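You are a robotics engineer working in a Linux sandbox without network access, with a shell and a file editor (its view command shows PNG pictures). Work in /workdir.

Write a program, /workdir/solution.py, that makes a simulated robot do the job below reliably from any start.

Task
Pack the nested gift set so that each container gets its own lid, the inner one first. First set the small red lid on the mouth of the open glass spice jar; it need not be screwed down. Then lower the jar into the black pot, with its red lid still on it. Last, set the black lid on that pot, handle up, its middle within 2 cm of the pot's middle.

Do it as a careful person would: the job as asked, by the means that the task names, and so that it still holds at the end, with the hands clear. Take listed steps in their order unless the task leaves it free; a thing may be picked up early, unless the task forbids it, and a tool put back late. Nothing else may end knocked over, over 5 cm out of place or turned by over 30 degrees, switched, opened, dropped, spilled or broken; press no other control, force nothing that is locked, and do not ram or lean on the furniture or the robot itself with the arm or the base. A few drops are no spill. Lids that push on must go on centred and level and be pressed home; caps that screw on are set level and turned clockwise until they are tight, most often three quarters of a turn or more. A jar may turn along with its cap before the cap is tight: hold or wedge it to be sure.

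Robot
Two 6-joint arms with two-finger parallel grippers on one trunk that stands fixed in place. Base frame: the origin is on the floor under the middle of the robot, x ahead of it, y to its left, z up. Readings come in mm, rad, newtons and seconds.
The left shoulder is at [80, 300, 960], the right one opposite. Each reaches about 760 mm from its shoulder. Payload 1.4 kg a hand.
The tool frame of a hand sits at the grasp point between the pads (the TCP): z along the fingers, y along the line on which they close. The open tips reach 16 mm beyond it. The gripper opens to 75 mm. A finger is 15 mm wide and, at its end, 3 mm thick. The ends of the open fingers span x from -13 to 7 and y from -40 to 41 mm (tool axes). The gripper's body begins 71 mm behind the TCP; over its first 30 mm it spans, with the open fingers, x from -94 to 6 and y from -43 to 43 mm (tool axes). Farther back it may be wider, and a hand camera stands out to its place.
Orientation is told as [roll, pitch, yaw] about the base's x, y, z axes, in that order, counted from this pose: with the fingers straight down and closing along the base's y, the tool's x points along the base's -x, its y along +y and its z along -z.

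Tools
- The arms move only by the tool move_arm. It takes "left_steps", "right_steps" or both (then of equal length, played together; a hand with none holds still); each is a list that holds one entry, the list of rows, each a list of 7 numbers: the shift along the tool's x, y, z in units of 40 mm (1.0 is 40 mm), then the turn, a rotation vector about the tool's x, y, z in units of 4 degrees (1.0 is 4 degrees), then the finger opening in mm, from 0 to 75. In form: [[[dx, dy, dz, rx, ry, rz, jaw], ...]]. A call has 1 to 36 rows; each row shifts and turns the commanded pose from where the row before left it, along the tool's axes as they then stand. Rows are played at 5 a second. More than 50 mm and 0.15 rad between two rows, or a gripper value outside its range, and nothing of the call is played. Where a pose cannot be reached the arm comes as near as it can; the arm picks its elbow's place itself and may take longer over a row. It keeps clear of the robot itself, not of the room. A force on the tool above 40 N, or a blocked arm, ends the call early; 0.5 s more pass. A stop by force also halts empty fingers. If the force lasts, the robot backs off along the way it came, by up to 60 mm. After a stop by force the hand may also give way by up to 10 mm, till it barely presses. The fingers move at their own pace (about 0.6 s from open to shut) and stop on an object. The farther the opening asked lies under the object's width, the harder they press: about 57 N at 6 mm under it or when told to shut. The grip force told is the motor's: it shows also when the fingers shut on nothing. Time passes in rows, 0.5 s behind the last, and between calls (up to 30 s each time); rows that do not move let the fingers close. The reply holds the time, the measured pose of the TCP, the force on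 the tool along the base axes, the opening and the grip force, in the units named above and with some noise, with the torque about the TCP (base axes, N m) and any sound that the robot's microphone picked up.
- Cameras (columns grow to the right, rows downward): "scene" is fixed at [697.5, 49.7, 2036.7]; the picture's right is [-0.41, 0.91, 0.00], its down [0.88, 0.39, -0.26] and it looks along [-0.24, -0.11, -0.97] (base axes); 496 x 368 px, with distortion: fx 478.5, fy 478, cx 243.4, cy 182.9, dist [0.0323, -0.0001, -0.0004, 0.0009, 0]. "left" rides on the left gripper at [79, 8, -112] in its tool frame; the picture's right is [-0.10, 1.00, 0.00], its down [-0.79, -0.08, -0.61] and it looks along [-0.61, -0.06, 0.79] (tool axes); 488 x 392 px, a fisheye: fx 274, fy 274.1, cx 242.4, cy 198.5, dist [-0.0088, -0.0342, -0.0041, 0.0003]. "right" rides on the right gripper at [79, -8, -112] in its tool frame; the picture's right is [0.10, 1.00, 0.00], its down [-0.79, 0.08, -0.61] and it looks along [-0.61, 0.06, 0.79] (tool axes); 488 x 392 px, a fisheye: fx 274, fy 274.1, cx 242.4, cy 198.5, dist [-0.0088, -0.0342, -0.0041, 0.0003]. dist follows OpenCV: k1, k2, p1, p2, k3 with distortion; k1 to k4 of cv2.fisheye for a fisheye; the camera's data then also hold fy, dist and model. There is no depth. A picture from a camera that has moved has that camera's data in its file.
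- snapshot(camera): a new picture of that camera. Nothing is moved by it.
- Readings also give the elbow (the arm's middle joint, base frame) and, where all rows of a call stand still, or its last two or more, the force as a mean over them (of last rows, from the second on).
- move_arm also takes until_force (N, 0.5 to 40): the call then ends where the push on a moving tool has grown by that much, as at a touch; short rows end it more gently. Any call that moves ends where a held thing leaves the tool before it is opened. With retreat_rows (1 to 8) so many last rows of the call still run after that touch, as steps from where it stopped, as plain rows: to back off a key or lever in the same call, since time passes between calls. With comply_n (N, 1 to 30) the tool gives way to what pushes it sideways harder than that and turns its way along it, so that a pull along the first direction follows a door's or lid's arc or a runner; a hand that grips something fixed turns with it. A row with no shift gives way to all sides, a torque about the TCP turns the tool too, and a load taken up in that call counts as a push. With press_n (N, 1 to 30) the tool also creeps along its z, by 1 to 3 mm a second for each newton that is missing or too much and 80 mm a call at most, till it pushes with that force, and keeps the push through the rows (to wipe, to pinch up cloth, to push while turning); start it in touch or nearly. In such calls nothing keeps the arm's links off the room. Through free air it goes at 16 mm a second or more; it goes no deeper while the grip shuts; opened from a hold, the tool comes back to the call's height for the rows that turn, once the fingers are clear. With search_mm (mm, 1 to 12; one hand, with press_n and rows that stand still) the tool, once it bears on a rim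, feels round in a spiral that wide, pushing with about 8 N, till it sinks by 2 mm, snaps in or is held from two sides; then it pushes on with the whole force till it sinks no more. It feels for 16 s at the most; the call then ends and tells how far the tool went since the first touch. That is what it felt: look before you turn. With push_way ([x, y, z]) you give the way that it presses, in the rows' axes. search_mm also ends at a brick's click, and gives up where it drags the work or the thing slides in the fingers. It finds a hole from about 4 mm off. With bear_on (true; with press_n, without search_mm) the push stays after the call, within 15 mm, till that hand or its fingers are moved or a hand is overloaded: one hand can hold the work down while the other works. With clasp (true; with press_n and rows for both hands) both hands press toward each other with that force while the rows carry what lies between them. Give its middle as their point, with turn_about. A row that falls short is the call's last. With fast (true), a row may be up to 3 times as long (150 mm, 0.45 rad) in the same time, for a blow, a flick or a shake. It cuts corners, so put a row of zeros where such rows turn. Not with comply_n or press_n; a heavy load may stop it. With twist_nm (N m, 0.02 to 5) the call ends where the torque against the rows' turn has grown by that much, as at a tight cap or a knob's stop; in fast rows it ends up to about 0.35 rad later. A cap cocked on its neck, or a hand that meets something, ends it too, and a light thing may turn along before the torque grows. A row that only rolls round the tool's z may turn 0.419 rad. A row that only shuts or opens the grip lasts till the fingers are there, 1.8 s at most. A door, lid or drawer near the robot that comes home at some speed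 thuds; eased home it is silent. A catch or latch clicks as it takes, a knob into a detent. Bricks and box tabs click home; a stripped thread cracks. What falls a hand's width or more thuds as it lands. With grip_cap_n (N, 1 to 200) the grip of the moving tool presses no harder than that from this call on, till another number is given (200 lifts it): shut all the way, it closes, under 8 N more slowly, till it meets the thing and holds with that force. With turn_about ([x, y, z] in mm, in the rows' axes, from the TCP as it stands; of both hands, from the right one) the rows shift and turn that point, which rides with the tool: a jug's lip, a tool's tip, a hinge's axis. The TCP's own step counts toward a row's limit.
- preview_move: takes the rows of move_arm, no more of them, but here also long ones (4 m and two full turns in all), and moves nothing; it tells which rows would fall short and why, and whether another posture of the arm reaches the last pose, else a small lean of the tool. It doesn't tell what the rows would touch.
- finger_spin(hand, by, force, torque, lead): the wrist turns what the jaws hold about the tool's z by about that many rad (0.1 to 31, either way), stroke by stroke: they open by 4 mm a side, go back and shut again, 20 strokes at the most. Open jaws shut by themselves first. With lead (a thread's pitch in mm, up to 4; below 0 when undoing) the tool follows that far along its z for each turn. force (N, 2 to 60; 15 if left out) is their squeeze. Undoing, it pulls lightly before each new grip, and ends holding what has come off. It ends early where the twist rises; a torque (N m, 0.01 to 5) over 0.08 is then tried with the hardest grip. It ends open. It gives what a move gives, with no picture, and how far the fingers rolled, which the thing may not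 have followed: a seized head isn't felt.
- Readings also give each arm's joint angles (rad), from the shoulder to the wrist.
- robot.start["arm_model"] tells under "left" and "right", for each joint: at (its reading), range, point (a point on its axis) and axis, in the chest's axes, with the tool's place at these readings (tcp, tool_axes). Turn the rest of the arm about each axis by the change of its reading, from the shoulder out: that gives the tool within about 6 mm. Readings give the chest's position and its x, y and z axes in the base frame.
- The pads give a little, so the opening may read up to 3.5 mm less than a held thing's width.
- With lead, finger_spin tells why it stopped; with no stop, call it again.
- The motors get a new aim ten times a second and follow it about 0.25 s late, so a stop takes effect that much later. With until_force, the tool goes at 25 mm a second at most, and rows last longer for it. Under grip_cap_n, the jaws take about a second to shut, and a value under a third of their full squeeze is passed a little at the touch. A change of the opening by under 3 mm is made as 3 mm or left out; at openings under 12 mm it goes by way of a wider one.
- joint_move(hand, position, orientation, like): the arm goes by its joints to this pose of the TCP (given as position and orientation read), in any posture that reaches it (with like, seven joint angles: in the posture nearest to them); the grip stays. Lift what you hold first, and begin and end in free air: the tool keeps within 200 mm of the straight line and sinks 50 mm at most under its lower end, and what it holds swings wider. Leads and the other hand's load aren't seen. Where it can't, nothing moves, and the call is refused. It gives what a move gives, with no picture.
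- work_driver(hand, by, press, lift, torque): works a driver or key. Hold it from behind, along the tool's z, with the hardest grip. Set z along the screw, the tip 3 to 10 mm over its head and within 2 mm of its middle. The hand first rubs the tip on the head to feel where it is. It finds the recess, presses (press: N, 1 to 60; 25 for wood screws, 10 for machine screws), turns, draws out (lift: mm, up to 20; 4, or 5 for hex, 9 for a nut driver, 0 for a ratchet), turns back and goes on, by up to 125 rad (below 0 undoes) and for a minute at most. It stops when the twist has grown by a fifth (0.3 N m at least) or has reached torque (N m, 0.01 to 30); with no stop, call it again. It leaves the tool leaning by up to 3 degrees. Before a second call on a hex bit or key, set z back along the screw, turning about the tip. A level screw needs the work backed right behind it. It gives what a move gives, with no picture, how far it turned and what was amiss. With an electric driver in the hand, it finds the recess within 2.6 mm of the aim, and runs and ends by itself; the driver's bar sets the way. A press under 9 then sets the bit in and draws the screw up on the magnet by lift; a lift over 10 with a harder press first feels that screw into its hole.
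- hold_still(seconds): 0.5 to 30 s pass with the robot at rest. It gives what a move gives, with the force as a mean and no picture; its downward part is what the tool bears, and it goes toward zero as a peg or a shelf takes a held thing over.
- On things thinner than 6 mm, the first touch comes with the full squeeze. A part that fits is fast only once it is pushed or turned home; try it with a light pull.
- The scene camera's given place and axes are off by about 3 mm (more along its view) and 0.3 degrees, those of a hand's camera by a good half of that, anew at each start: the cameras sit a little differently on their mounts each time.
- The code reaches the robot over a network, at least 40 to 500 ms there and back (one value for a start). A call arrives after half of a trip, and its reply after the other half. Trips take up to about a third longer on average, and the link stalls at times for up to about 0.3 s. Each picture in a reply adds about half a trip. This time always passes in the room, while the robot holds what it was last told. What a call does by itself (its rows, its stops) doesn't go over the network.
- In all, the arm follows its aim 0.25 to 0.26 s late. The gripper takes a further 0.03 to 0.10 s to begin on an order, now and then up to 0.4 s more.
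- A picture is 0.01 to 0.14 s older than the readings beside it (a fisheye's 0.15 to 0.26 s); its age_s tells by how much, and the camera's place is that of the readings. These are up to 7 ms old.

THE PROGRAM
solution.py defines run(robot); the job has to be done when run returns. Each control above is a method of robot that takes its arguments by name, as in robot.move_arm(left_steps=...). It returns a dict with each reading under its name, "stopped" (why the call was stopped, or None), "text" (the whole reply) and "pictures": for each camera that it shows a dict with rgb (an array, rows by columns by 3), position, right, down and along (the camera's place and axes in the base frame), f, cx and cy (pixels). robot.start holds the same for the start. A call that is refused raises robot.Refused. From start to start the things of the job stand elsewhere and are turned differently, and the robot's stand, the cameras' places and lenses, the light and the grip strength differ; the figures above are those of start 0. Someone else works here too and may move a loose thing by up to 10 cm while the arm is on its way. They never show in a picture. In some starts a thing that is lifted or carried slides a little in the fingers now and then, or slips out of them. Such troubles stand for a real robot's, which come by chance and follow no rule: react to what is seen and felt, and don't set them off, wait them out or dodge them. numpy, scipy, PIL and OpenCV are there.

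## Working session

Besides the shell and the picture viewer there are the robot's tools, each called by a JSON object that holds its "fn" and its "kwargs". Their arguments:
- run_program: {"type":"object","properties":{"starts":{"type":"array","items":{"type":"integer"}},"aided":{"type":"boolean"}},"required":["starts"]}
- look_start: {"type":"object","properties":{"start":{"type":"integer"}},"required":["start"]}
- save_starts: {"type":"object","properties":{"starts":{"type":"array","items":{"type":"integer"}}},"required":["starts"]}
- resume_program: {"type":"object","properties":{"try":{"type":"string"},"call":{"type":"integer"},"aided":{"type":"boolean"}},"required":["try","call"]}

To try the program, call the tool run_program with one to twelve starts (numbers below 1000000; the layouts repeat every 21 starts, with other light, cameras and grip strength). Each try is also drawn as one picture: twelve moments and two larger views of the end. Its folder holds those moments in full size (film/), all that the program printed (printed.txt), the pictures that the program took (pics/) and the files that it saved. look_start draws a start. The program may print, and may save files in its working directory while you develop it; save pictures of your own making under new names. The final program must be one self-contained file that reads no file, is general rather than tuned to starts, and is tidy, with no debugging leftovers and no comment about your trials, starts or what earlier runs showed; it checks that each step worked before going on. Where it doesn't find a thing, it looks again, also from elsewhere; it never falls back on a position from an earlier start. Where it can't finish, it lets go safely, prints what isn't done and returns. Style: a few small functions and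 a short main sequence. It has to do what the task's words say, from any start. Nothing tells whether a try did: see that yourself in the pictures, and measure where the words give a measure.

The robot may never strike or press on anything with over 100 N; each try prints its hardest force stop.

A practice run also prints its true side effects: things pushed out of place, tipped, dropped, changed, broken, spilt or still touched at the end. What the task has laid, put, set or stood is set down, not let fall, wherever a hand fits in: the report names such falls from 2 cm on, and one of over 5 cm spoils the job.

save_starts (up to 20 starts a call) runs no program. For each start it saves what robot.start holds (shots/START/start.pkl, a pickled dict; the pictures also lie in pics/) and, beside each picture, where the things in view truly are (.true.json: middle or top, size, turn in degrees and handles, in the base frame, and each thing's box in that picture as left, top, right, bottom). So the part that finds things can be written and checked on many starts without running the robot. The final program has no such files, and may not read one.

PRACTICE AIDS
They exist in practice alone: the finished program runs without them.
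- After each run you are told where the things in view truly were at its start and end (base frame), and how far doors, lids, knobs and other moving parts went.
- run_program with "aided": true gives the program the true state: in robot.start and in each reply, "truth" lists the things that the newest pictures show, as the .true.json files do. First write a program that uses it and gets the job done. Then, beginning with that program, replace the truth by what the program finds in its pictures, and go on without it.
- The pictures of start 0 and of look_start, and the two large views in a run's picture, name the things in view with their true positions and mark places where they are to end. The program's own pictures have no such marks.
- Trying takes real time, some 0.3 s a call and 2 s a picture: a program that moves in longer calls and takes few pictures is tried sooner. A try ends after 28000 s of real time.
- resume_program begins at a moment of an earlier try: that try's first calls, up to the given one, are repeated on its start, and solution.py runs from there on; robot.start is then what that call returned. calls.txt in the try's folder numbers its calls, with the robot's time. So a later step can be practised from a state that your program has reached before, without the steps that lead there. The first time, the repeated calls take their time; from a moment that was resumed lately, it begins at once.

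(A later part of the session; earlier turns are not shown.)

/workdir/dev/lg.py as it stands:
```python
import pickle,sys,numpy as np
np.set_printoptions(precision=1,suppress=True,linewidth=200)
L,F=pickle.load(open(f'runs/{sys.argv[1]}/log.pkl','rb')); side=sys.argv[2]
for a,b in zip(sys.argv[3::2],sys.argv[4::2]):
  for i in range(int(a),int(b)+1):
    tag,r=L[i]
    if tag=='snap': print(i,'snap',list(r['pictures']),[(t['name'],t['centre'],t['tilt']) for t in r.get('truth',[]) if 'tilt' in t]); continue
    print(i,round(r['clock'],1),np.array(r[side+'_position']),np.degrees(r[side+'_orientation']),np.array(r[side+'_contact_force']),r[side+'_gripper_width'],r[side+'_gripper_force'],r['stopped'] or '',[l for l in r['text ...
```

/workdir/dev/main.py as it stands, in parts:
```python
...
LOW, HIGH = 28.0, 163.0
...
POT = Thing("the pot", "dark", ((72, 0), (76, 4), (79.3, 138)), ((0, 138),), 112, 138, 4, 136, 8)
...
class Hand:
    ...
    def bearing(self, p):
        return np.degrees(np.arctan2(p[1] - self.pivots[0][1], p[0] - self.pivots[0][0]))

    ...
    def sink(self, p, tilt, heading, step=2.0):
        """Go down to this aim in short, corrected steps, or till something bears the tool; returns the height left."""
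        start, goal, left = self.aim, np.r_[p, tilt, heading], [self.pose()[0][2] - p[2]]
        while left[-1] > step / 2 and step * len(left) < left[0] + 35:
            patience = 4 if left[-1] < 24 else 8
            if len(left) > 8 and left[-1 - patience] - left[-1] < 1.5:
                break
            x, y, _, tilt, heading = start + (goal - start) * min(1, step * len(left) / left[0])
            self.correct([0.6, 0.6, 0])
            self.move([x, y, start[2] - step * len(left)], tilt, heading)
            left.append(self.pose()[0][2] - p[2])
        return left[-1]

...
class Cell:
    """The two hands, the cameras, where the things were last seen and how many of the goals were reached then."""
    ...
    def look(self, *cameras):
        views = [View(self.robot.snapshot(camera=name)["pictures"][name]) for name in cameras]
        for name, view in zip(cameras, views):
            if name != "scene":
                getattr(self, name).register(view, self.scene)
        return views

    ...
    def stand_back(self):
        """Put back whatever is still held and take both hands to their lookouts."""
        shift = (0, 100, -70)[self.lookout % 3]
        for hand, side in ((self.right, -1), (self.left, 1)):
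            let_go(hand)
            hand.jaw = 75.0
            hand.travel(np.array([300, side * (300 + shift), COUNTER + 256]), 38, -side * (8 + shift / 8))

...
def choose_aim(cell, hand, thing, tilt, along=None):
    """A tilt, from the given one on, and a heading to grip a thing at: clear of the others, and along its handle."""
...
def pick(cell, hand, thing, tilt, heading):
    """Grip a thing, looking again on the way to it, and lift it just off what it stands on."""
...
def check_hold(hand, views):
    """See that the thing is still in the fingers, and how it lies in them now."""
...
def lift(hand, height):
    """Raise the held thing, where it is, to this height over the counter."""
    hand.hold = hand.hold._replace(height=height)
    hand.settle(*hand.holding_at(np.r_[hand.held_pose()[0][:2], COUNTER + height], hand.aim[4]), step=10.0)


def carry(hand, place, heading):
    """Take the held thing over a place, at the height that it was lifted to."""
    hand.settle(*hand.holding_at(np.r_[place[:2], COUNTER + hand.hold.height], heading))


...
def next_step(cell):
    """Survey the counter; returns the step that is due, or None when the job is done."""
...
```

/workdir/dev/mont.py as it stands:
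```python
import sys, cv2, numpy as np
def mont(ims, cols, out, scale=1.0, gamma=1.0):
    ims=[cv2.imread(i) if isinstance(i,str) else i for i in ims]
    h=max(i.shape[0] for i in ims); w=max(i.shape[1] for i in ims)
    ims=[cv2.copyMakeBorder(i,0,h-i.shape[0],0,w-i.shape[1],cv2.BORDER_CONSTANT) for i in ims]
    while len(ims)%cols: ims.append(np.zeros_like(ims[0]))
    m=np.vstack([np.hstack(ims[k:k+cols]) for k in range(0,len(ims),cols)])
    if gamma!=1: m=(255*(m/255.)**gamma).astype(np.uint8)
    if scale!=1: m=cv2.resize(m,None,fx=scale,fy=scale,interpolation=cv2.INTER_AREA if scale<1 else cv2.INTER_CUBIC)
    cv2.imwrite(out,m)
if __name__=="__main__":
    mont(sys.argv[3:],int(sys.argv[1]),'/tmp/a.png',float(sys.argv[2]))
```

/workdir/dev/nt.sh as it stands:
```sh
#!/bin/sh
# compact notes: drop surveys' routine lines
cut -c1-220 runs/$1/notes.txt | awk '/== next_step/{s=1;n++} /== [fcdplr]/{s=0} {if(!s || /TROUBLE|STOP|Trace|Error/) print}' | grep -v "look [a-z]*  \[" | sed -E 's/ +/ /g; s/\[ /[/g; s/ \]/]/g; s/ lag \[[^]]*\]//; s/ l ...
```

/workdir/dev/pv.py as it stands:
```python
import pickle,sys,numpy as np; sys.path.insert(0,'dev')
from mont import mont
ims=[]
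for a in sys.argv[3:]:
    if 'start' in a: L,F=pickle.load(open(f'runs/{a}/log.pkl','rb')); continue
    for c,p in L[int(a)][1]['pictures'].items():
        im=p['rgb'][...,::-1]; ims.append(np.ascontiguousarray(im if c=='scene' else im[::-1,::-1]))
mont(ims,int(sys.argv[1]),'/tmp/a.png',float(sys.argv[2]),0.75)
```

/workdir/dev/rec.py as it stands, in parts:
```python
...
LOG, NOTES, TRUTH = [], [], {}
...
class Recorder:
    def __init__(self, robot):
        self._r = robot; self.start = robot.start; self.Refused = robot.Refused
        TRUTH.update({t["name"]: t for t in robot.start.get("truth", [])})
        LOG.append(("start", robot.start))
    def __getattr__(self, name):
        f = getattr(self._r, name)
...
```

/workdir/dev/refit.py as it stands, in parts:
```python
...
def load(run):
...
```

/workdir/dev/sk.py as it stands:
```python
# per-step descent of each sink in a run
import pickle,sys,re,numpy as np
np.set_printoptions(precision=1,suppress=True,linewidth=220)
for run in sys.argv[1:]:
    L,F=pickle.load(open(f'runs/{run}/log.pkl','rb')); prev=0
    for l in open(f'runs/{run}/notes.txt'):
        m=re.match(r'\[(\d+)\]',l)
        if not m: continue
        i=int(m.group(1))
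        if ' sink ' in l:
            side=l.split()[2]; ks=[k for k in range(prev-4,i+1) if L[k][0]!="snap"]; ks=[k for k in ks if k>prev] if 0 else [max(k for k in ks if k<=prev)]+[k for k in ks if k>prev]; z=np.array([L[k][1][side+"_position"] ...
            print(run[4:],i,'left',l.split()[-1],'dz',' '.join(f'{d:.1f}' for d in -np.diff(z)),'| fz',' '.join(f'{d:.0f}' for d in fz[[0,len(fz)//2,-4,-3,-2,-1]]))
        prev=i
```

{"fn": "run_program", "kwargs": {"starts": [103,66,69,71,73,75], "aided": true}}

```text
start 103: the program ran to its end; ended at 391 s after 323 calls; force stops 0; side effects: none; picture: runs/015_start103/film.png
truly, at the start (base frame, mm): lid middle [510.0, -270.0, 923.0], turned -90.0 degrees; paprika jar middle [565.0, -339.0, 964.0], turned -118.0 degrees; black pot middle [616.0, 33.0, 983.0], turned 172.0 degrees; black pot lid middle [539.0, 325.0, 949.0], turned -19.0 degrees
truly, at the end (base frame, mm): black pot middle [591.0, 18.0, 983.0], turned 168.0 degrees; black pot lid middle [592.0, 17.0, 1084.0], turned -27.0 degrees

start 66: the program ran to its end; ended at 468 s after 336 calls; force stops 0; side effects: spice paprika/cap was dropped, not set down; spice paprika was dropped, not set down; picture: runs/015_start66/film.png
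truly, at the start (base frame, mm): lid middle [510.0, -270.0, 923.0], turned -90.0 degrees; paprika jar middle [669.0, -261.0, 964.0], turned -142.0 degrees; black pot middle [493.0, -15.0, 983.0], turned -2.0 degrees; black pot lid middle [547.0, 324.0, 949.0], turned -62.0 degrees
truly, at the end (base frame, mm): lid middle [557.0, -485.0, 936.0], turned -179.0 degrees; paprika jar middle [556.0, -438.0, 936.0], turned -179.0 degrees; black pot middle [493.0, -15.0, 983.0], turned -2.0 degrees; black pot lid middle [547.0, 324.0, 949.0], turned -62.0 degrees
Trouble: the right arm stopped short: stopped in row 15 (right hand): the held thing left the tool; the commanded pose is now the measured one.
Trouble: the jar isn't to be seen.
Trouble: the jar isn't to be seen.
Trouble: the jar isn't to be seen.
Trouble: the jar isn't to be seen.
Trouble: the jar isn't to be seen.
Trouble: the jar isn't to be seen.
Trouble: the jar isn't to be seen.
Trouble: the jar isn't to be seen.
Trouble: the jar isn't to be seen.
Trouble: the jar isn't to be seen.
Trouble: the jar isn't to be seen.
Trouble: the jar isn't to be seen.
Not done: the jar in the pot, the black lid on the pot

start 69: the program ran to its end; ended at 259 s after 274 calls; force stops 0; side effects: none; picture: runs/015_start69/film.png
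truly, at the start (base frame, mm): lid middle [510.0, -270.0, 923.0], turned -90.0 degrees; paprika jar middle [571.0, -159.0, 964.0], turned -29.0 degrees; black pot middle [574.0, -6.0, 983.0], turned -88.0 degrees; black pot lid middle [434.0, 237.0, 949.0], turned 92.0 degrees
truly, at the end (base frame, mm): lid middle [593.0, 5.0, 1017.0], turned -67.0 degrees; paprika jar middle [593.0, 5.0, 970.0], turned -17.0 degrees; black pot middle [574.0, -6.0, 983.0], turned -88.0 degrees; black pot lid middle [434.0, 237.0, 949.0], turned 92.0 degrees
Trouble: the left arm doesn't reach that far.
Trouble: the left arm doesn't reach that far.
Trouble: the left arm doesn't reach that far.
Trouble: the left arm doesn't reach that far.
Trouble: the left arm doesn't reach that far.
Trouble: the left arm doesn't reach that far.
Trouble: the left arm doesn't reach that far.
Trouble: the left arm doesn't reach that far.
Trouble: the left arm doesn't reach that far.
Trouble: the left arm doesn't reach that far.
Trouble: the left arm doesn't reach that far.
Trouble: the left arm doesn't reach that far.
Not done: the black lid on the pot

start 71: the program ran to its end; ended at 416 s after 436 calls; force stops 0; side effects: none; picture: runs/015_start71/film.png
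truly, at the start (base frame, mm): lid middle [560.0, -270.0, 923.0], turned -90.0 degrees; paprika jar middle [593.0, -194.0, 964.0], turned 132.0 degrees; black pot middle [460.0, -2.0, 983.0], turned 172.0 degrees; black pot lid middle [645.0, 284.0, 949.0], turned 126.0 degrees
truly, at the end (base frame, mm): black pot middle [460.0, -2.0, 983.0], turned 172.0 degrees; black pot lid middle [459.0, -1.0, 1081.0], turned 143.0 degrees

start 73: the program ran to its end; ended at 460 s after 364 calls; force stops 0; side effects: none; picture: runs/015_start73/film.png
truly, at the start (base frame, mm): lid middle [510.0, -270.0, 923.0], turned -90.0 degrees; paprika jar middle [684.0, -229.0, 964.0], turned 156.0 degrees; black pot middle [582.0, -22.0, 983.0], turned 141.0 degrees; black pot lid middle [539.0, 309.0, 949.0], turned -94.0 degrees
truly, at the end (base frame, mm): lid middle [583.0, -26.0, 1017.0], turned -66.0 degrees; paprika jar middle [583.0, -26.0, 970.0], turned 176.0 degrees; black pot middle [565.0, -33.0, 983.0], turned 140.0 degrees; black pot lid middle [539.0, 309.0, 949.0], turned -94.0 degrees
Trouble: the left arm doesn't reach that far.
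Trouble: the left arm doesn't reach that far.
Trouble: the left arm doesn't reach that far.
Trouble: the left arm doesn't reach that far.
Trouble: the left arm doesn't reach that far.
Trouble: the left arm doesn't reach that far.
Trouble: the left arm doesn't reach that far.
Trouble: the left arm doesn't reach that far.
Trouble: the left arm doesn't reach that far.
Trouble: the left arm doesn't reach that far.
Not done: the black lid on the pot

start 75: the program ran to its end; ended at 227 s after 172 calls; force stops 0; side effects: something was spilt; picture: runs/015_start75/film.png
truly, at the start (base frame, mm): lid middle [560.0, -270.0, 923.0], turned -90.0 degrees; paprika jar middle [667.0, -164.0, 964.0], turned 34.0 degrees; black pot middle [473.0, -84.0, 983.0], turned -69.0 degrees; black pot lid middle [645.0, 254.0, 949.0], turned 67.0 degrees
truly, at the end (base frame, mm): lid middle [560.0, -270.0, 923.0], turned -90.0 degrees; paprika jar middle [738.0, -345.0, 935.0], turned -44.0 degrees; black pot middle [473.0, -84.0, 983.0], turned -69.0 degrees; black pot lid middle [645.0, 254.0, 949.0], turned 67.0 degrees
Trouble: the right arm stopped short: stopped in row 9 (right hand): the held thing left the tool; the commanded pose is now the measured one.
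Trouble: the right arm stopped short: stopped in row 1 (right hand): the held thing left the tool; the commanded pose is now the measured one.
Trouble: the jar isn't to be seen.
Trouble: the jar isn't to be seen.
Trouble: the jar isn't to be seen.
Trouble: the jar isn't to be seen.
Trouble: the jar isn't to be seen.
Trouble: the jar isn't to be seen.
Trouble: the jar isn't to be seen.
Trouble: the jar isn't to be seen.
Trouble: the jar isn't to be seen.
Trouble: the jar isn't to be seen.
Trouble: the jar isn't to be seen.
Trouble: the jar isn't to be seen.
Trouble: the jar isn't to be seen.
Not done: the red lid on the jar, the jar in the pot, the black lid on the pot
```

```bash
cd /workdir; sh dev/nt.sh 015_start66 | awk '/== pack_jar/{p=1} p' | head -16; echo; sh dev/nt.sh 015_start75 | head -32; python dev/seat.py 015_start* | cut -c1-150
```

```text
[189] == pack_jar
[189] aim jar [33. -8.4] bearing -8.39 (33,) -153.00
[193] fit jar 1 [553. -374.2 913.9] q 0.72 | err [2. 4.8 -0.1]
[195] settle [33. -8.4] miss [-1.3 -0.8 1.8] tilt 33.00 
[196] fit jar 1 [553.3 -373.8 913.9] q 0.60 | err [2.3 5.2 -0.1]
[223] sink [33. -8.4] miss [0.5 0.7 0.9] tilt 33.00 0.91
[224] grip right 0.00 -> 42.20
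[225] fit jar 1 [554.4 -375. 913.9] q 0.69 | err [3.4 5. -0.1] tilt 1
[227] settle [33.2 -8.4] miss [-1.2 0.6 -1.3] tilt 33.15 
[228] fit jar 1 [552.8 -373.7 940.9] lean [1. -1.5] q 0.83 | err [3.6 5. -0.1] tilt 1
[228] hold [38.6 -0.2 66.7] -> [38.9 0.7 66.9] 33.15 -> 34.32 w 42.20
[229] STOP stopped in row 15 (right hand): held thing left the tool; the commanded pose is now the measured one clock: 307.5 | left_position: [299.7, 299.4, 1170.0] | left_orientation: [0.0, -0.659, -0.133] | left_co
[229] TROUBLE right arm stopped short: stopped in row 15 (right hand): the held thing left the tool; the commanded pose is now the measured one
[229] == let_go right
[230] grip right 24.00 -> 23.90
[237] TROUBLE jar isn't to be seen

[9] == fetch_jar
[9] aim jar [52.6 32.4] bearing 12.44 (35,) 34.00
[13] fit jar 1 [667.3 -164.6 914.] q 0.78 | err [0.3 -0.6 0.]
[17] settle [52.6 32.4] miss [0.3 0.2 -2.] tilt 56.71 
[18] fit jar 1 [670.5 -161.5 914.] q 0.60 | err [3.5 2.5 0.]
[44] sink [52.6 32.4] miss [0.7 -0.6 -3.6] tilt 52.62 -3.64
[45] grip right 0.00 -> 42.00
[46] fit jar 1 [667.6 -161.7 914.] q 0.66 | err [1.6 0.3 0.] tilt 2
[51] settle [51.8 32.4] miss [-0.9 0.4 -1.] tilt 53.55 
[52] fit jar 1 [665.8 -160.6 941.4] lean [-2.3 0.] q 0.74 | err [-1.2 -0.6 1.3] tilt 2
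[52] hold [53.4 1.5 46.4] -> [53.5 0.9 44.1] 51.76 -> 50.72 w 42.00
[53] STOP stopped in row 9 (right hand): held thing left the tool; the commanded pose is now the measured one clock: 69.4 | left_position: [299.0, 300.5, 1168.7] | left_orientation: [0.004, -0.653, -0.134] | left_con
[53] TROUBLE right arm stopped short: stopped in row 9 (right hand): the held thing left the tool; the commanded pose is now the measured one
[53] == let_go right
[56] STOP stopped in row 1 (right hand): held thing left the tool; the commanded pose is now the measured one clock: 73.2 | left_position: [299.0, 300.5, 1168.7] | left_orientation: [0.004, -0.653, -0.134] | left_con
[56] TROUBLE right arm stopped short: stopped in row 1 (right hand): the held thing left the tool; the commanded pose is now the measured one
[56] == let_go right
[57] grip right 24.00 -> 24.10
[64] TROUBLE jar isn't to be seen
[73] TROUBLE jar isn't to be seen
[82] TROUBLE jar isn't to be seen
[91] TROUBLE jar isn't to be seen
[100] TROUBLE jar isn't to be seen
[109] TROUBLE jar isn't to be seen
[118] TROUBLE jar isn't to be seen
[127] TROUBLE jar isn't to be seen
[136] TROUBLE jar isn't to be seen
[145] TROUBLE jar isn't to be seen
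[154] TROUBLE jar isn't to be seen
[163] TROUBLE jar isn't to be seen
[172] TROUBLE jar isn't to be seenTraceback (most recent call last):
  File "/workdir/dev/seat.py", line 6, in <module>
    L,F=pickle.load(open(f'runs/{run}/log.pkl','rb')); st=None; jar=None
                    ~~~~^^^^^^^^^^^^^^^^^^^^^^^^^^^^
FileNotFoundError: [Errno 2] No such file or directory: 'runs/015_start*/log.pkl'
```

```bash
cd /workdir && python dev/lg.py 015_start66 right 223 237 | cut -c1-230 | sed -E 's/ +/ /g'; python dev/lg.py 015_start75 right 44 62 | cut -c1-230 | sed -E 's/ +/ /g'; python - <<'E'
import pickle
for r,i in(('015_start66',229),('015_start75',53),('015_start75',54),('015_start75',55),('015_start75',56)):
    L,F=pickle.load(open(f'/workdir/runs/{r}/log.pkl','rb')); print(r,i,[l for l in L[i][1]['text'].split('\n') if not l.startswith(('left_','right_','chest','clock'))], list(L[i][1].get('pictures',{})))
E
```

```text
223 295.9 [ 549. -385.4 1005. ] [ 2.3 -38.6 -11. ] [ 4.3 -1.6 2.4] 74.9 0.1 
224 297.8 [ 549.3 -385.8 1005.4] [ 2.4 -38.8 -11.1] [ 1.8 -0.3 1.5] 42.2 54.1 
225 snap ['right'] [('lid', [551.0, -381.0, 1012.0], 1), ('paprika jar', [551.0, -380.0, 964.0], 1), ('black pot', [493.0, -15.0, 983.0], 0), ('black pot lid', [547.0, 324.0, 949.0], 0), ('white enamel bowl', [715.0, -525.0, 953.0
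226 300.4 [ 546.5 -384.5 1027.9] [ 2.4 -38.8 -11. ] [-7. 0.5 -4.4] 42.2 54.2 
227 301.6 [ 548.3 -385.1 1032.1] [ 2.4 -38.7 -11. ] [-7.2 2. -6.4] 42.2 54.1 
228 snap ['right'] [('lid', [550.0, -381.0, 1039.0], 1), ('paprika jar', [550.0, -380.0, 991.0], 1), ('black pot', [493.0, -15.0, 983.0], 0), ('black pot lid', [547.0, 324.0, 949.0], 0), ('white enamel bowl', [715.0, -525.0, 953.0
229 307.5 [ 548.8 -385.3 1164.4] [ 3.2 -50.3 -11.3] [-1.8 1.1 -2.2] 0.0 41.0 stopped in row 15 (right hand): the held thing left the tool; the commanded pose is now the measured one ['heard: thud']
230 308.8 [ 548.3 -385.2 1166.8] [ 3.2 -50.5 -11.3] [-4.7 0.1 -4.5] 23.9 0.0 
231 310.9 [ 519.7 -380.9 1191.8] [ 3.3 -50.9 -11.4] [ 6.5 -1.1 7.9] 23.9 0.1 
232 312.5 [ 518.3 -380.7 1194.6] [ 3.2 -51.3 -11.3] [ 5.5 -1. 5.8] 74.9 0.0 
233 315.1 [ 302.2 -312.2 1186.1] [ 0.5 -44.1 6.4] [ 0.2 1.5 -0.1] 74.9 0.0 
234 316.2 [ 301.9 -311.8 1186. ] [ 0.6 -44.1 6.4] [ 0.2 -1.4 0.9] 74.9 0.1 
235 snap ['scene'] [('lid', [557.0, -485.0, 936.0], 90), ('paprika jar', [556.0, -438.0, 936.0], 90), ('black pot', [493.0, -15.0, 983.0], 0), ('black pot lid', [547.0, 324.0, 949.0], 0)]
236 snap ['left'] [('lid', [557.0, -485.0, 936.0], 90), ('paprika jar', [556.0, -438.0, 936.0], 90), ('black pot', [493.0, -15.0, 983.0], 0), ('black pot lid', [547.0, 324.0, 949.0], 0)]
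237 snap ['right'] [('lid', [557.0, -485.0, 936.0], 90), ('paprika jar', [556.0, -438.0, 936.0], 90), ('black pot', [493.0, -15.0, 983.0], 0), ('black pot lid', [547.0, 324.0, 949.0], 0)]
44 57.6 [ 669.6 -159.7 982.5] [ 0.3 -51.3 32.7] [3.9 0.7 0.7] 75.1 0.1 
45 59.3 [ 669.9 -159.4 982.5] [ 0.1 -51.3 32.9] [ 2.2 0.6 -0.1] 42.0 50.0 
46 snap ['right'] [('lid', [560.0, -270.0, 923.0], 0), ('paprika jar', [666.0, -162.0, 964.0], 2), ('black pot', [473.0, -84.0, 983.0], 0), ('black pot lid', [645.0, 254.0, 949.0], 0), ('butcher block board', [1015.0, -110.0, 933.
47 61.4 [ 668. -159.6 999.7] [ -0.1 -51.6 33. ] [-10.9 -1.8 -4.9] 42.0 49.7 
48 62.4 [ 669.3 -159.7 1004.1] [ -0.2 -51.7 33.2] [-10. -1.3 -5.6] 42.0 50.0 
49 63.5 [ 670.4 -159.7 1004.1] [ 0.1 -51.9 32.8] [11.3 1.5 1.7] 42.0 49.9 
50 64.5 [ 669.4 -159.4 998.9] [ 0.5 -51.5 32.5] [11.5 1. 1.8] 42.0 50.2 
51 65.7 [ 669.3 -159. 1009.6] [ 0.4 -52.3 32.8] [13. 2.5 1.6] 42.0 50.0 
52 snap ['right'] [('lid', [560.0, -270.0, 923.0], 0), ('paprika jar', [665.0, -160.0, 990.0], 2), ('black pot', [473.0, -84.0, 983.0], 0), ('black pot lid', [645.0, 254.0, 949.0], 0), ('butcher block board', [1015.0, -110.0, 933.
53 69.4 [ 643.4 -221.4 1024.2] [ -0.1 -52.4 22.1] [ 0.4 -0.3 0.9] 28.1 50.3 stopped in row 9 (right hand): the held thing left the tool; the commanded pose is now the measured one 
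54 70.7 [ 645.2 -219.8 1023.2] [ 0.2 -51.7 21.9] [-10.7 -1.2 -0.8] 28.1 50.1 
55 71.8 [ 649.3 -217.2 1022.5] [ -0.1 -52.9 22.4] [-5.4 -0.9 1. ] 27.8 50.0 
56 73.2 [ 646. -220.9 1009.7] [ -0.3 -51.7 22.2] [0.9 0.1 2.6] 0.0 38.3 stopped in row 1 (right hand): the held thing left the tool; the commanded pose is now the measured one 
57 74.5 [ 646.6 -220.1 1010.5] [ -0.2 -51.9 22.3] [-1.7 -0.4 -0.5] 24.1 0.1 
58 76.5 [ 617.3 -232.5 1033.1] [ 0.2 -51.7 21.4] [7.8 0.5 2.2] 24.1 0.0 
59 78.3 [ 614.2 -232.3 1137.5] [ -0.8 -56.4 22.5] [8.7 0.2 4.8] 75.1 0.0 
60 81.3 [ 309.2 -297.4 1169.8] [ 0.1 -38.3 8.7] [2.1 0.7 5.5] 75.1 0.0 
61 82.4 [ 309.1 -297.3 1169.6] [ 0.2 -38.3 8.7] [1. 0.9 1.8] 75.1 0.1 
62 snap ['scene'] [('lid', [560.0, -270.0, 923.0], 0), ('paprika jar', [738.0, -345.0, 935.0], 90), ('black pot', [473.0, -84.0, 983.0], 0), ('black pot lid', [645.0, 254.0, 949.0], 0)]
015_start66 229 ["right joints allow a turn about the tool's z of: [2.094, -2.094]", 'heard: thud', 'stopped in row 15 (right hand): the held thing left the tool; the commanded pose is now the measured one'] []
015_start75 53 ["right joints allow a turn about the tool's z of: [2.269, -1.92]", 'stopped in row 9 (right hand): the held thing left the tool; the commanded pose is now the measured one'] []
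015_start75 54 ["right joints allow a turn about the tool's z of: [2.269, -1.745]"] []
015_start75 55 ["right joints allow a turn about the tool's z of: [2.269, -1.745]"] []
015_start75 56 ["right joints allow a turn about the tool's z of: [2.269, -1.745]", 'stopped in row 1 (right hand): the held thing left the tool; the commanded pose is now the measured one'] []
```

```bash
cd /workdir && python dev/lg.py 011_start4 right 23 34 | cut -c1-200 | sed -E 's/ +/ /g'; ls runs/011_start4/film runs/015_start66/film runs/015_start75/film | tr '\n' ' '; grep -l RELAXED runs/*/notes.txt; grep -h "hold \[" runs/01[345]*/notes.txt | sed -E 's/ +/ /g; s/\[ /[/g' | awk '{gsub(/[][]/,""); d=sqrt(($3-$7)^2+($4-$8)^2+($5-$9)^2); if(d>5) print d,$0}'
```

```text
23 28.5 [ 633.6 -187.8 994.1] [ 4.1 -42.8 6.5] [7.1 1.2 2.9] 75.1 0.0 
24 29.4 [ 634. -187. 989.2] [ 4. -42.8 6.6] [7.8 1.4 1. ] 75.1 0.0 
25 snap ['right'] [('lid', [510.0, -270.0, 923.0], 0), ('paprika jar', [635.0, -188.0, 964.0], 0), ('black pot', [472.0, 16.0, 983.0], 0), ('black pot lid', [597.0, 299.0, 949.0], 0), ('butcher block 
26 31.6 [ 633.9 -187.1 989.4] [ 3.9 -42.9 6.6] [8.4 1.6 2. ] 42.0 49.6 
27 32.6 [ 634.1 -187.6 1014.1] [ 3.8 -43. 6.6] [-9.9 -1.9 -4.4] 42.9 0.1 
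28 38.0 [ 542.5 -388.8 1014.4] [ 4.8 -44. -15.7] [7.7 1.2 3.2] 32.2 50.5 
29 38.8 [ 540.9 -392.5 1014.2] [ 4.8 -43.9 -16. ] [ 1. 0.4 -1. ] 32.2 50.1 
30 39.6 [ 539.4 -394.3 1014.4] [ 4.6 -43.7 -15.9] [-1.7 0.4 -2.7] 32.2 49.4 
31 40.5 [ 536.9 -395.1 1014.3] [ 4.2 -43.2 -15.8] [ 1.3 1. -1.5] 32.2 50.5 
32 41.4 [ 531.7 -395.5 1013.4] [ 3.4 -41.8 -15.6] [-5.9 0.8 -5.2] 32.2 50.0 
33 42.2 [ 530.2 -395.7 1015.4] [ 3.1 -41.2 -15.7] [-1.8 1.6 -2.3] 32.2 50.1 
34 snap ['right'] [('lid', [510.0, -270.0, 923.0], 0), ('paprika jar', [527.0, -393.0, 966.0], 0), ('black pot', [472.0, 16.0, 983.0], 0), ('black pot lid', [597.0, 299.0, 949.0], 0), ('white enamel b
runs/011_start4/film: 00_0s.png 01_21s.png 02_50s.png 03_73s.png 04_96s.png 05_133s.png 06_166s.png 07_226s.png 08_280s.png 09_328s.png 10_428s.png 11_432s.png  runs/015_start66/film: 00_0s.png 01_29s.png 02_52s.png 03_86s.png 04_110s.png 05_157s.png 06_196s.png 07_263s.png 08_317s.png 09_398s.png 10_438s.png 11_468s.png  runs/015_start75/film: 00_0s.png 01_18s.png 02_39s.png 03_55s.png 04_81s.png 05_95s.png 06_113s.png 07_138s.png 08_162s.png 09_178s.png 10_202s.png 11_227s.png 6.76683 219 hold 36.3 0.6 64.6 -> 35.4 0.9 71.3 32.57 -> 33.04 w 41.90
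5.22877 237 hold 50.5 0.7 34.2 -> 54.6 -1.1 36.9 57.32 -> 60.65 w 11.80
8.68217 243 hold 54.6 -1.1 36.9 -> 61.9 -1.1 41.6 60.65 -> 57.02 w 11.50
5.9607 132 hold 50.5 -0.5 56.  -> 51.1 -1.1 50.1 45.89 -> 46.19 w 42.10
7.15192 264 hold 50.3 0.1 57.7 -> 51. 0.6 50.6 45.94 -> 46.12 w 41.70
5.2345 375 hold 48.6 -0.4 57.6 -> 49.2 -0.4 52.4 45.33 -> 45.74 w 41.70
5.85235 358 hold 53.6 1.6 33.1 -> 58. 3.6 36.4 61.16 -> 60.38 w 11.60
5.33479 366 hold 58. 3.6 36.4 -> 53.3 2.2 34.3 60.38 -> 60.85 w 11.60
6.31585 45 hold 53.7 -0.6 50.8 -> 54.9 -0.5 44.6 53.00 -> 54.43 w 42.20
8.06784 381 hold 54.9 0.1 31.3 -> 53.9 5.4 37.3 64.16 -> 62.21 w 11.50
5.56597 246 hold 54.9 -0.9 30.7 -> 58.5 2.2 33.6 62.05 -> 63.47 w 11.40
6.86659 406 hold 54.7 2.8 38.2 -> 49.8 -0.5 34.7 57.72 -> 57.05 w 11.60
```

View /workdir/runs/015_start75/film.png

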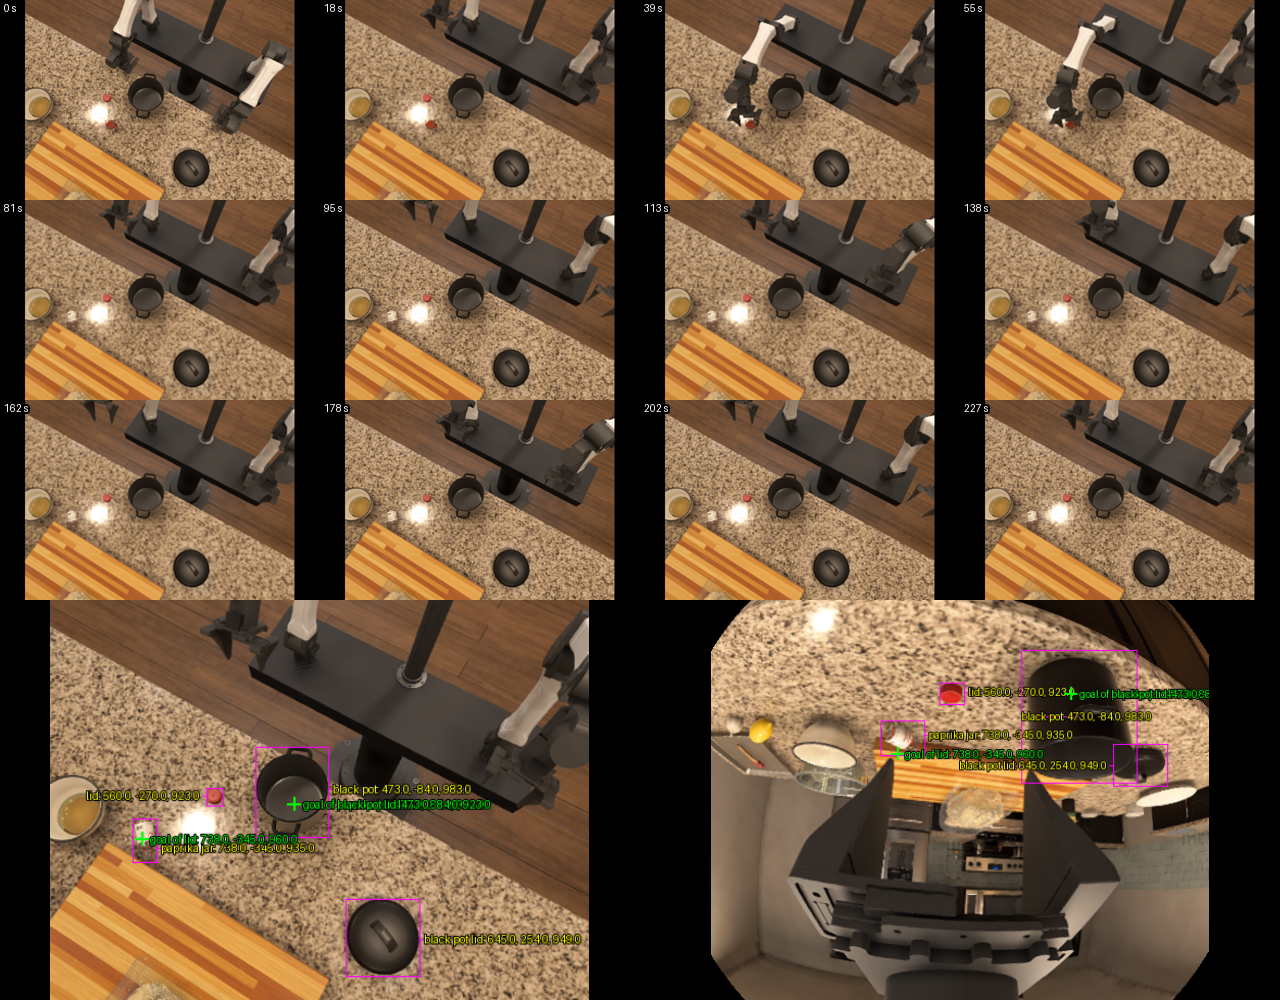

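```bash
cd /workdir && for r in 69 73; do sh dev/nt.sh 015_start$r | awk '/== cover_pot/{p=1} p' | head -7; done; python - <<'E'
r=open('/workdir/dev/rec.py').read()
r=r.replace('''        LOG.append(("start", robot.start))
''','''        if len(robot.start.get("pictures", {})) < 3:
            self.start = {**robot.start, "pictures": {c: robot.snapshot(camera=c)["pictures"][c] for c in ("scene", "left", "right")}}
        LOG.append(("start", self.start))
''')
open('/workdir/dev/rec.py','w').write(r)
E
cat > dev/x1.py <<'E'

JAR = JAR._replace(grip_height=40)
def run(robot):
    cell = Cell(robot); hand = cell.right
    cell.stand_back(); next_step(cell)
    try:
        pick(cell, hand, JAR, *choose_aim(cell, hand, JAR, 33))
        lift(hand, HIGH)
        check_hold(hand, cell.look("right"))
        carry(hand, cell.places[POT], hand.bearing(cell.places[POT]))
        check_hold(hand, cell.look("right"))
    except Trouble as t:
        print(t); cell.look("right", "scene")
E
cat dev/main.py dev/x1.py dev/rec.py > solution.py; sed -n '184,190p' runs/015_start66/calls.txt
```

```text
[226] == cover_pot
[226] aim black lid [62.5 -69.4] bearing -9.45 (62.5, np.int64(93)) 92.00
[227] TROUBLE left arm doesn't reach that far
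[230] == cover_pot
[230] aim black lid [62.5 -69.5] bearing -9.46 (62.5, np.int64(93)) 92.00
[231] TROUBLE left arm doesn't reach that far
[234] == cover_pot
[324] == cover_pot
[324] aim black lid [63.8 60.9] bearing 0.93 (63.7890625, np.int64(84)) -94.00
[325] TROUBLE left arm doesn't reach that far
[328] == cover_pot
[328] aim black lid [63.8 60.9] bearing 0.93 (63.7890625, np.int64(84)) -94.00
[329] TROUBLE left arm doesn't reach that far
[332] == cover_pot
184 245.9 s move_arm
185 248.7 s move_arm
186 249.8 s move_arm
187 250.2 s snapshot
188 250.9 s snapshot
189 251.7 s snapshot
190 255.1 s move_arm
```

{"fn": "resume_program", "kwargs": {"try": "015_start66", "call": 186, "aided": true}}

```text
start 66: the program ran to its end; ended at 316 s after 57 calls; force stops 0; side effects: none; picture: runs/016_start66/film.png
truly, at the start (base frame, mm): lid middle [510.0, -270.0, 923.0], turned -90.0 degrees; paprika jar middle [669.0, -261.0, 964.0], turned -142.0 degrees; black pot middle [493.0, -15.0, 983.0], turned -2.0 degrees; black pot lid middle [547.0, 324.0, 949.0], turned -62.0 degrees
truly, at the end (base frame, mm): lid middle [551.0, -379.0, 1011.0], turned -106.0 degrees; paprika jar middle [551.0, -379.0, 964.0], turned -153.0 degrees; black pot middle [493.0, -15.0, 983.0], turned -2.0 degrees; black pot lid middle [547.0, 324.0, 949.0], turned -62.0 degrees; white enamel bowl middle [715.0, -525.0, 953.0], turned -90.0 degrees; lemon middle [690.0, -710.0, 942.0], turned -60.0 degrees; peeled shrimp middle [898.0, -574.0, 927.0]; peeled shrimp middle [918.0, -544.0, 933.0]; peeled shrimp middle [937.0, -509.0, 927.0]; glass bowl middle [950.0, -560.0, 955.0], turned -90.0 degrees; garlic bulb middle [680.0, -810.0, 940.0], turned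 -90.0 degrees
the fingers don't get round the jar
```

```bash
cd /workdir && sh dev/nt.sh 016_start66; tail -12 runs/016_start66/notes.txt | cut -c1-180; python dev/sk.py 016_start66; python dev/lg.py 016_start66 right 47 57 | cut -c1-200 | sed -E 's/ +/ /g'
```

```text
[52] TROUBLE fingers don't get round the jar
[6]   fit the jar 2 [ 552.5 -373.5  913.9] moved [ 2.5 -3.5 -0.1] lean [ 0. -0.] q 0.71 | err [ 1.5  5.5 -0.1] tilt 0
[6]   find the jar True [34 29] next 0
[6]   aim the jar [33.  -8.5] bearing -8.48 (33,) -153.00
[10]   look right  [4.5 2.6 4. ] [0.  0.3 0.3]
[10]   fit the jar 1 [ 553.  -374.3  913.9] moved [ 0.6 -0.8 -0. ] lean [ 0. -0.] q 0.66 | err [ 2.   4.7 -0.1] tilt 0
[14]   settle right [ 548.7 -373.6 1048.6] [33.  -8.5] miss [0.6 1.3 0.7] [-0.1 -0.2  0.3] tilt 33.00 lag [ -9.3  27.6 -43.3  17.   -2.2  -1.8] 
[15]   look right  [-0.5 -1.   2.1] [-0.  0.  0.]
[15]   fit the jar 1 [ 553.3 -373.8  913.9] moved [ 0.3  0.5 -0. ] lean [0. 0.] q 0.63 | err [ 2.3  5.2 -0.1] tilt 0
[52]   sink right [ 549.  -373.1  960.6] [33.  -8.5] miss [ 0.8 -0.6 16.3] [-0.1 -0.6 -0.1] tilt 33.00 lag [ -9.   11.7 -12.6  -9.8  -2.3   2.6] 16.26
[52] TROUBLE the fingers don't get round the jar
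[54]   look right  [ 2.4 -1.7  0.2] [ 0.1  0.1 -0.1]
[54] cpu 2.81
start66 52 left 16.26 dz 3.2 2.6 1.5 5.7 4.5 5.4 1.2 1.3 2.5 1.2 2.2 2.7 1.9 3.1 1.0 1.6 3.2 1.7 2.7 0.3 3.0 -0.2 1.7 3.2 1.7 3.4 1.3 0.9 2.5 0.2 2.9 2.1 1.7 -0.0 0.3 0.1 -0.0 | fz -5 2 -1 1 0 2
47 308.9 [ 550.7 -386. 993.6] [ 2.3 -38.6 -11.1] [ 2.9 -0.3 1.5] 74.9 0.1 
48 310.0 [ 551.1 -386.1 991.9] [ 2.3 -38.7 -11.1] [ 4.5 -0.7 2.3] 74.9 0.0 
49 311.1 [ 550.7 -387.3 991.9] [ 2.5 -38.7 -11.3] [ 1.7 0. -1. ] 74.9 0.1 
50 312.3 [ 551.2 -385.8 991.6] [ 2.5 -38.7 -11.2] [1.3 0.1 0.6] 74.9 0.0 
51 313.5 [ 551.2 -385.8 991.5] [ 2.4 -38.7 -11.1] [ 0.7 -0.4 0.2] 74.9 0.2 
52 314.6 [ 552.2 -386.9 991.5] [ 2.4 -39. -11.2] [1.4 0.2 1.7] 74.9 0.1 
53 snap ['right'] [('lid', [551.0, -379.0, 1011.0], 0), ('paprika jar', [551.0, -379.0, 964.0], 0), ('black pot', [493.0, -15.0, 983.0], 0), ('black pot lid', [547.0, 324.0, 949.0], 0), ('white enamel
54 snap ['scene'] [('lid', [551.0, -379.0, 1011.0], 0), ('paprika jar', [551.0, -379.0, 964.0], 0), ('black pot', [493.0, -15.0, 983.0], 0), ('black pot lid', [547.0, 324.0, 949.0], 0), ('white enamelTraceback (most recent call last):
  File "/workdir/dev/lg.py", line 6, in <module>
    tag,r=L[i]
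          ~^^^
IndexError: list index out of range
```

```bash
cd /workdir && python dev/pv.py 2 1.4 016_start66 53 54
```

```text
(no output)
```

View /tmp/a.png

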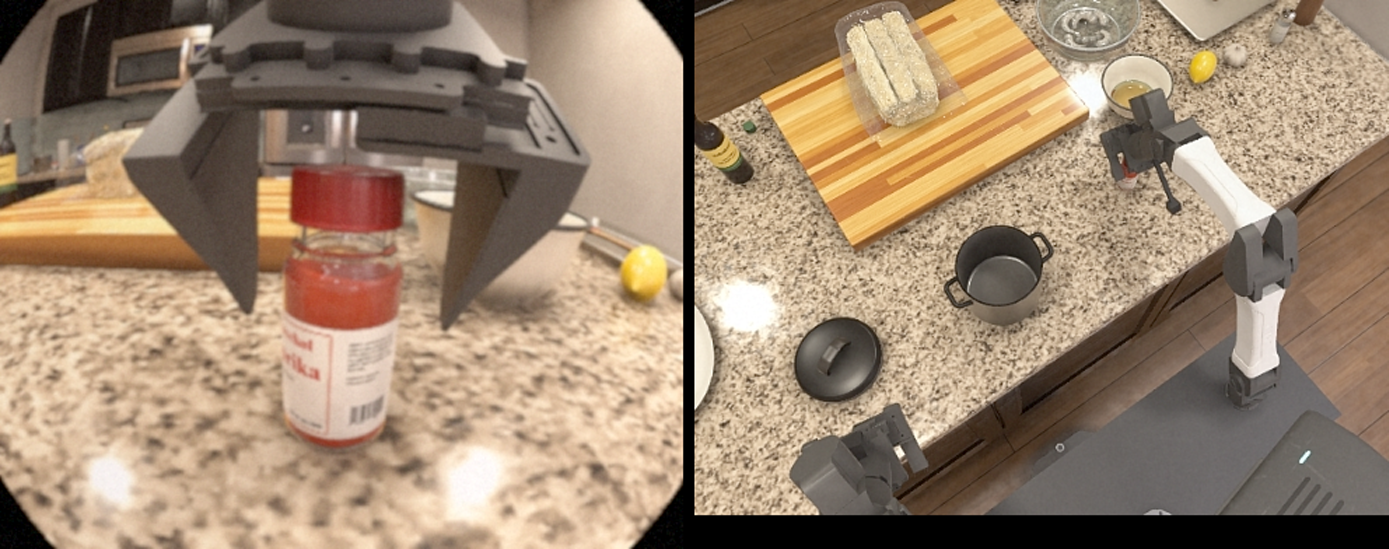

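```bash
cd /workdir && cat dev/main.py dev/x1.py dev/rec.py | sed 's/patience = 4 if left\[-1\] < 24 else 8/patience = 8/' > solution.py
```

```text
(no output)
```

{"fn": "resume_program", "kwargs": {"try": "015_start66", "call": 186, "aided": true}}

```text
start 66: the program ran to its end; ended at 347 s after 73 calls; force stops 0; side effects: spice paprika is still touched; picture: runs/017_start66/film.png
truly, at the start (base frame, mm): lid middle [510.0, -270.0, 923.0], turned -90.0 degrees; paprika jar middle [669.0, -261.0, 964.0], turned -142.0 degrees; black pot middle [493.0, -15.0, 983.0], turned -2.0 degrees; black pot lid middle [547.0, 324.0, 949.0], turned -62.0 degrees
truly, at the end (base frame, mm): lid middle [487.0, -24.0, 1171.0], turned -64.0 degrees; paprika jar middle [494.0, -19.0, 1125.0], turned -111.0 degrees; black pot middle [493.0, -15.0, 983.0], turned -2.0 degrees; black pot lid middle [547.0, 324.0, 949.0], turned -62.0 degrees
```

```bash
cd /workdir && cut -c1-200 runs/017_start66/notes.txt | tail -n +14| grep -v "look right" | sed -E 's/ +/ /g; s/ lag \[[^]]*\]//'; python dev/sk.py 017_start66; python dev/lg.py 017_start66 right 60 72 | cut -c1-150 | sed -E 's/ +/ /g'
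```

```text
[15] fit the jar 1 [ 553.5 -374. 913.9] moved [ 0.3 -0.3 -0. ] lean [0. 0.] q 0.66 | err [ 2.5 5. -0.1] tilt 0
[56] sink right [ 549.1 -373.4 960.6] [33. -8.4] miss [-0.7 -0.4 0.4] [0.1 0.1 0.1] tilt 33.00 0.40
[57] grip right 0.00 -> 42.20
[58] fit the jar 1 [ 554.8 -375.3 913.9] moved [ 1.3 -1.3 -0. ] lean [ 0. -0.] q 0.49 | err [ 3.8 4.7 -0.1] tilt 0
[60] settle right [ 551. -374.5 988.7] [32.8 -8.4] miss [-2.2 0.7 -0.4] [0.2 0.4 0.1] tilt 32.80 
[61] fit the jar 1 [ 551.5 -374.7 942. ] moved [-0.3 0.4 2.1] lean [ 1.1 -1.1] q 0.50 | err [ 3.5 4.4 -0. ] tilt 0
[61] hold [22.1 -0.3 41.4] -> [22.4 0. 41.2] 32.80 -> 33.66 w 42.20
[65] settle right [ 547.4 -374.1 1123.7] [33.7 -8.4] miss [-0.9 0.5 -2. ] [0. 0.6 0. ] tilt 39.82 
[66] fit the jar 1 [ 552.4 -376. 1073.4] moved [-0.9 0.2 6. ] lean [-4.1 -0. ] q 0.53 | err [4.8 4. 0.3] tilt 6
[66] hold [22.4 0. 41.2] -> [23.1 0.1 40.7] 33.66 -> 34.70 w 42.20
[69] settle right [ 493.4 -12.5 1123.6] [34.7 33.6] miss [-2.4 0.2 0.8] [-0. 0.2 -0.4] tilt 44.20 
[70] fit the jar 1 [ 508.2 -6.5 1073.8] moved [2.6 1.8 4.1] lean [-7.7 -4. ] q 0.53 | err [ 6.5 9.1 -1.8] tilt 11
[70] hold [23.1 0.1 40.7] -> [22.1 0.2 44.2] 34.70 -> 35.13 w 42.20
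[70] cpu 4.20
start66 56 left 0.40 dz 6.3 5.4 1.7 4.8 2.7 2.2 2.1 2.0 1.8 2.3 2.0 0.1 4.1 2.2 1.7 2.1 1.9 1.1 2.2 1.6 1.6 0.8 0.8 2.4 2.8 3.4 1.1 2.4 -0.1 2.1 2.7 1.6 3.0 1.6 3.3 3.0 -0.2 2.0 0.4 3.6 2.2 | fz -3 1 1 1 2 1
60 325.8 [ 548.5 -386.1 1002.6] [ 2.4 -38. -10.9] [-6.3 0.9 -3.4] 42.2 53.8 
61 snap ['right'] [('lid', [549.0, -380.0, 1040.0], 0), ('paprika jar', [549.0, -380.0, 992.0], 0), ('black pot', [493.0, -15.0, 983.0], 0), ('black p
62 330.6 [ 545.6 -386.7 1127.2] [ 2.2 -43.3 -11. ] [-2.6 0.7 -5.5] 42.2 54.0 
63 331.8 [ 544.1 -386.4 1146. ] [ 2.4 -45.7 -11.1] [-5.7 1.3 -6.2] 42.2 53.3 
64 333.0 [ 545.5 -386.1 1132.1] [ 2.4 -43.9 -11. ] [11. -2. 6.8] 42.2 53.9 
65 334.2 [ 545.1 -385. 1137.8] [ 2.4 -44.8 -10.9] [-4.7 0. -8.5] 42.2 53.5 
66 snap ['right'] [('lid', [539.0, -379.0, 1170.0], 6), ('paprika jar', [544.0, -380.0, 1123.0], 6), ('black pot', [493.0, -15.0, 983.0], 0), ('black 
67 343.5 [ 493.1 -37.8 1148. ] [ 3.4 -48.5 26.9] [-5.1 -3.3 -7.2] 42.2 53.5 
68 345.1 [ 488.9 -9.9 1144.8] [ 3.6 -50. 29.9] [5.9 3.3 3.9] 42.2 53.7 
69 346.3 [ 489.7 -9.6 1144.4] [ 3.5 -50.1 30.1] [-4.9 -2.7 -4.9] 42.2 53.6 
70 snap ['right'] [('lid', [487.0, -24.0, 1171.0], 11), ('paprika jar', [495.0, -19.0, 1125.0], 11), ('black pot', [493.0, -15.0, 983.0], 0), ('black Traceback (most recent call last):
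  File "/workdir/dev/lg.py", line 6, in <module>
    tag,r=L[i]
          ~^^^
IndexError: list index out of range
```

```bash
cd /workdir && cat dev/main.py dev/x1.py dev/rec.py | sed 's/patience = 4 if left\[-1\] < 24 else 8/patience = 8/; s/grip_height=40/grip_height=70/' > solution.py
```

```text
(no output)
```

{"fn": "resume_program", "kwargs": {"try": "015_start66", "call": 186, "aided": true}}

```text
start 66: the program ran to its end; ended at 328 s after 57 calls; force stops 0; side effects: spice paprika is still touched; picture: runs/018_start66/film.png
truly, at the start (base frame, mm): lid middle [510.0, -270.0, 923.0], turned -90.0 degrees; paprika jar middle [669.0, -261.0, 964.0], turned -142.0 degrees; black pot middle [493.0, -15.0, 983.0], turned -2.0 degrees; black pot lid middle [547.0, 324.0, 949.0], turned -62.0 degrees
truly, at the end (base frame, mm): lid middle [494.0, -21.0, 1172.0], turned -61.0 degrees; paprika jar middle [505.0, -13.0, 1126.0], turned -108.0 degrees; black pot middle [493.0, -15.0, 983.0], turned -2.0 degrees; black pot lid middle [547.0, 324.0, 949.0], turned -62.0 degrees
```

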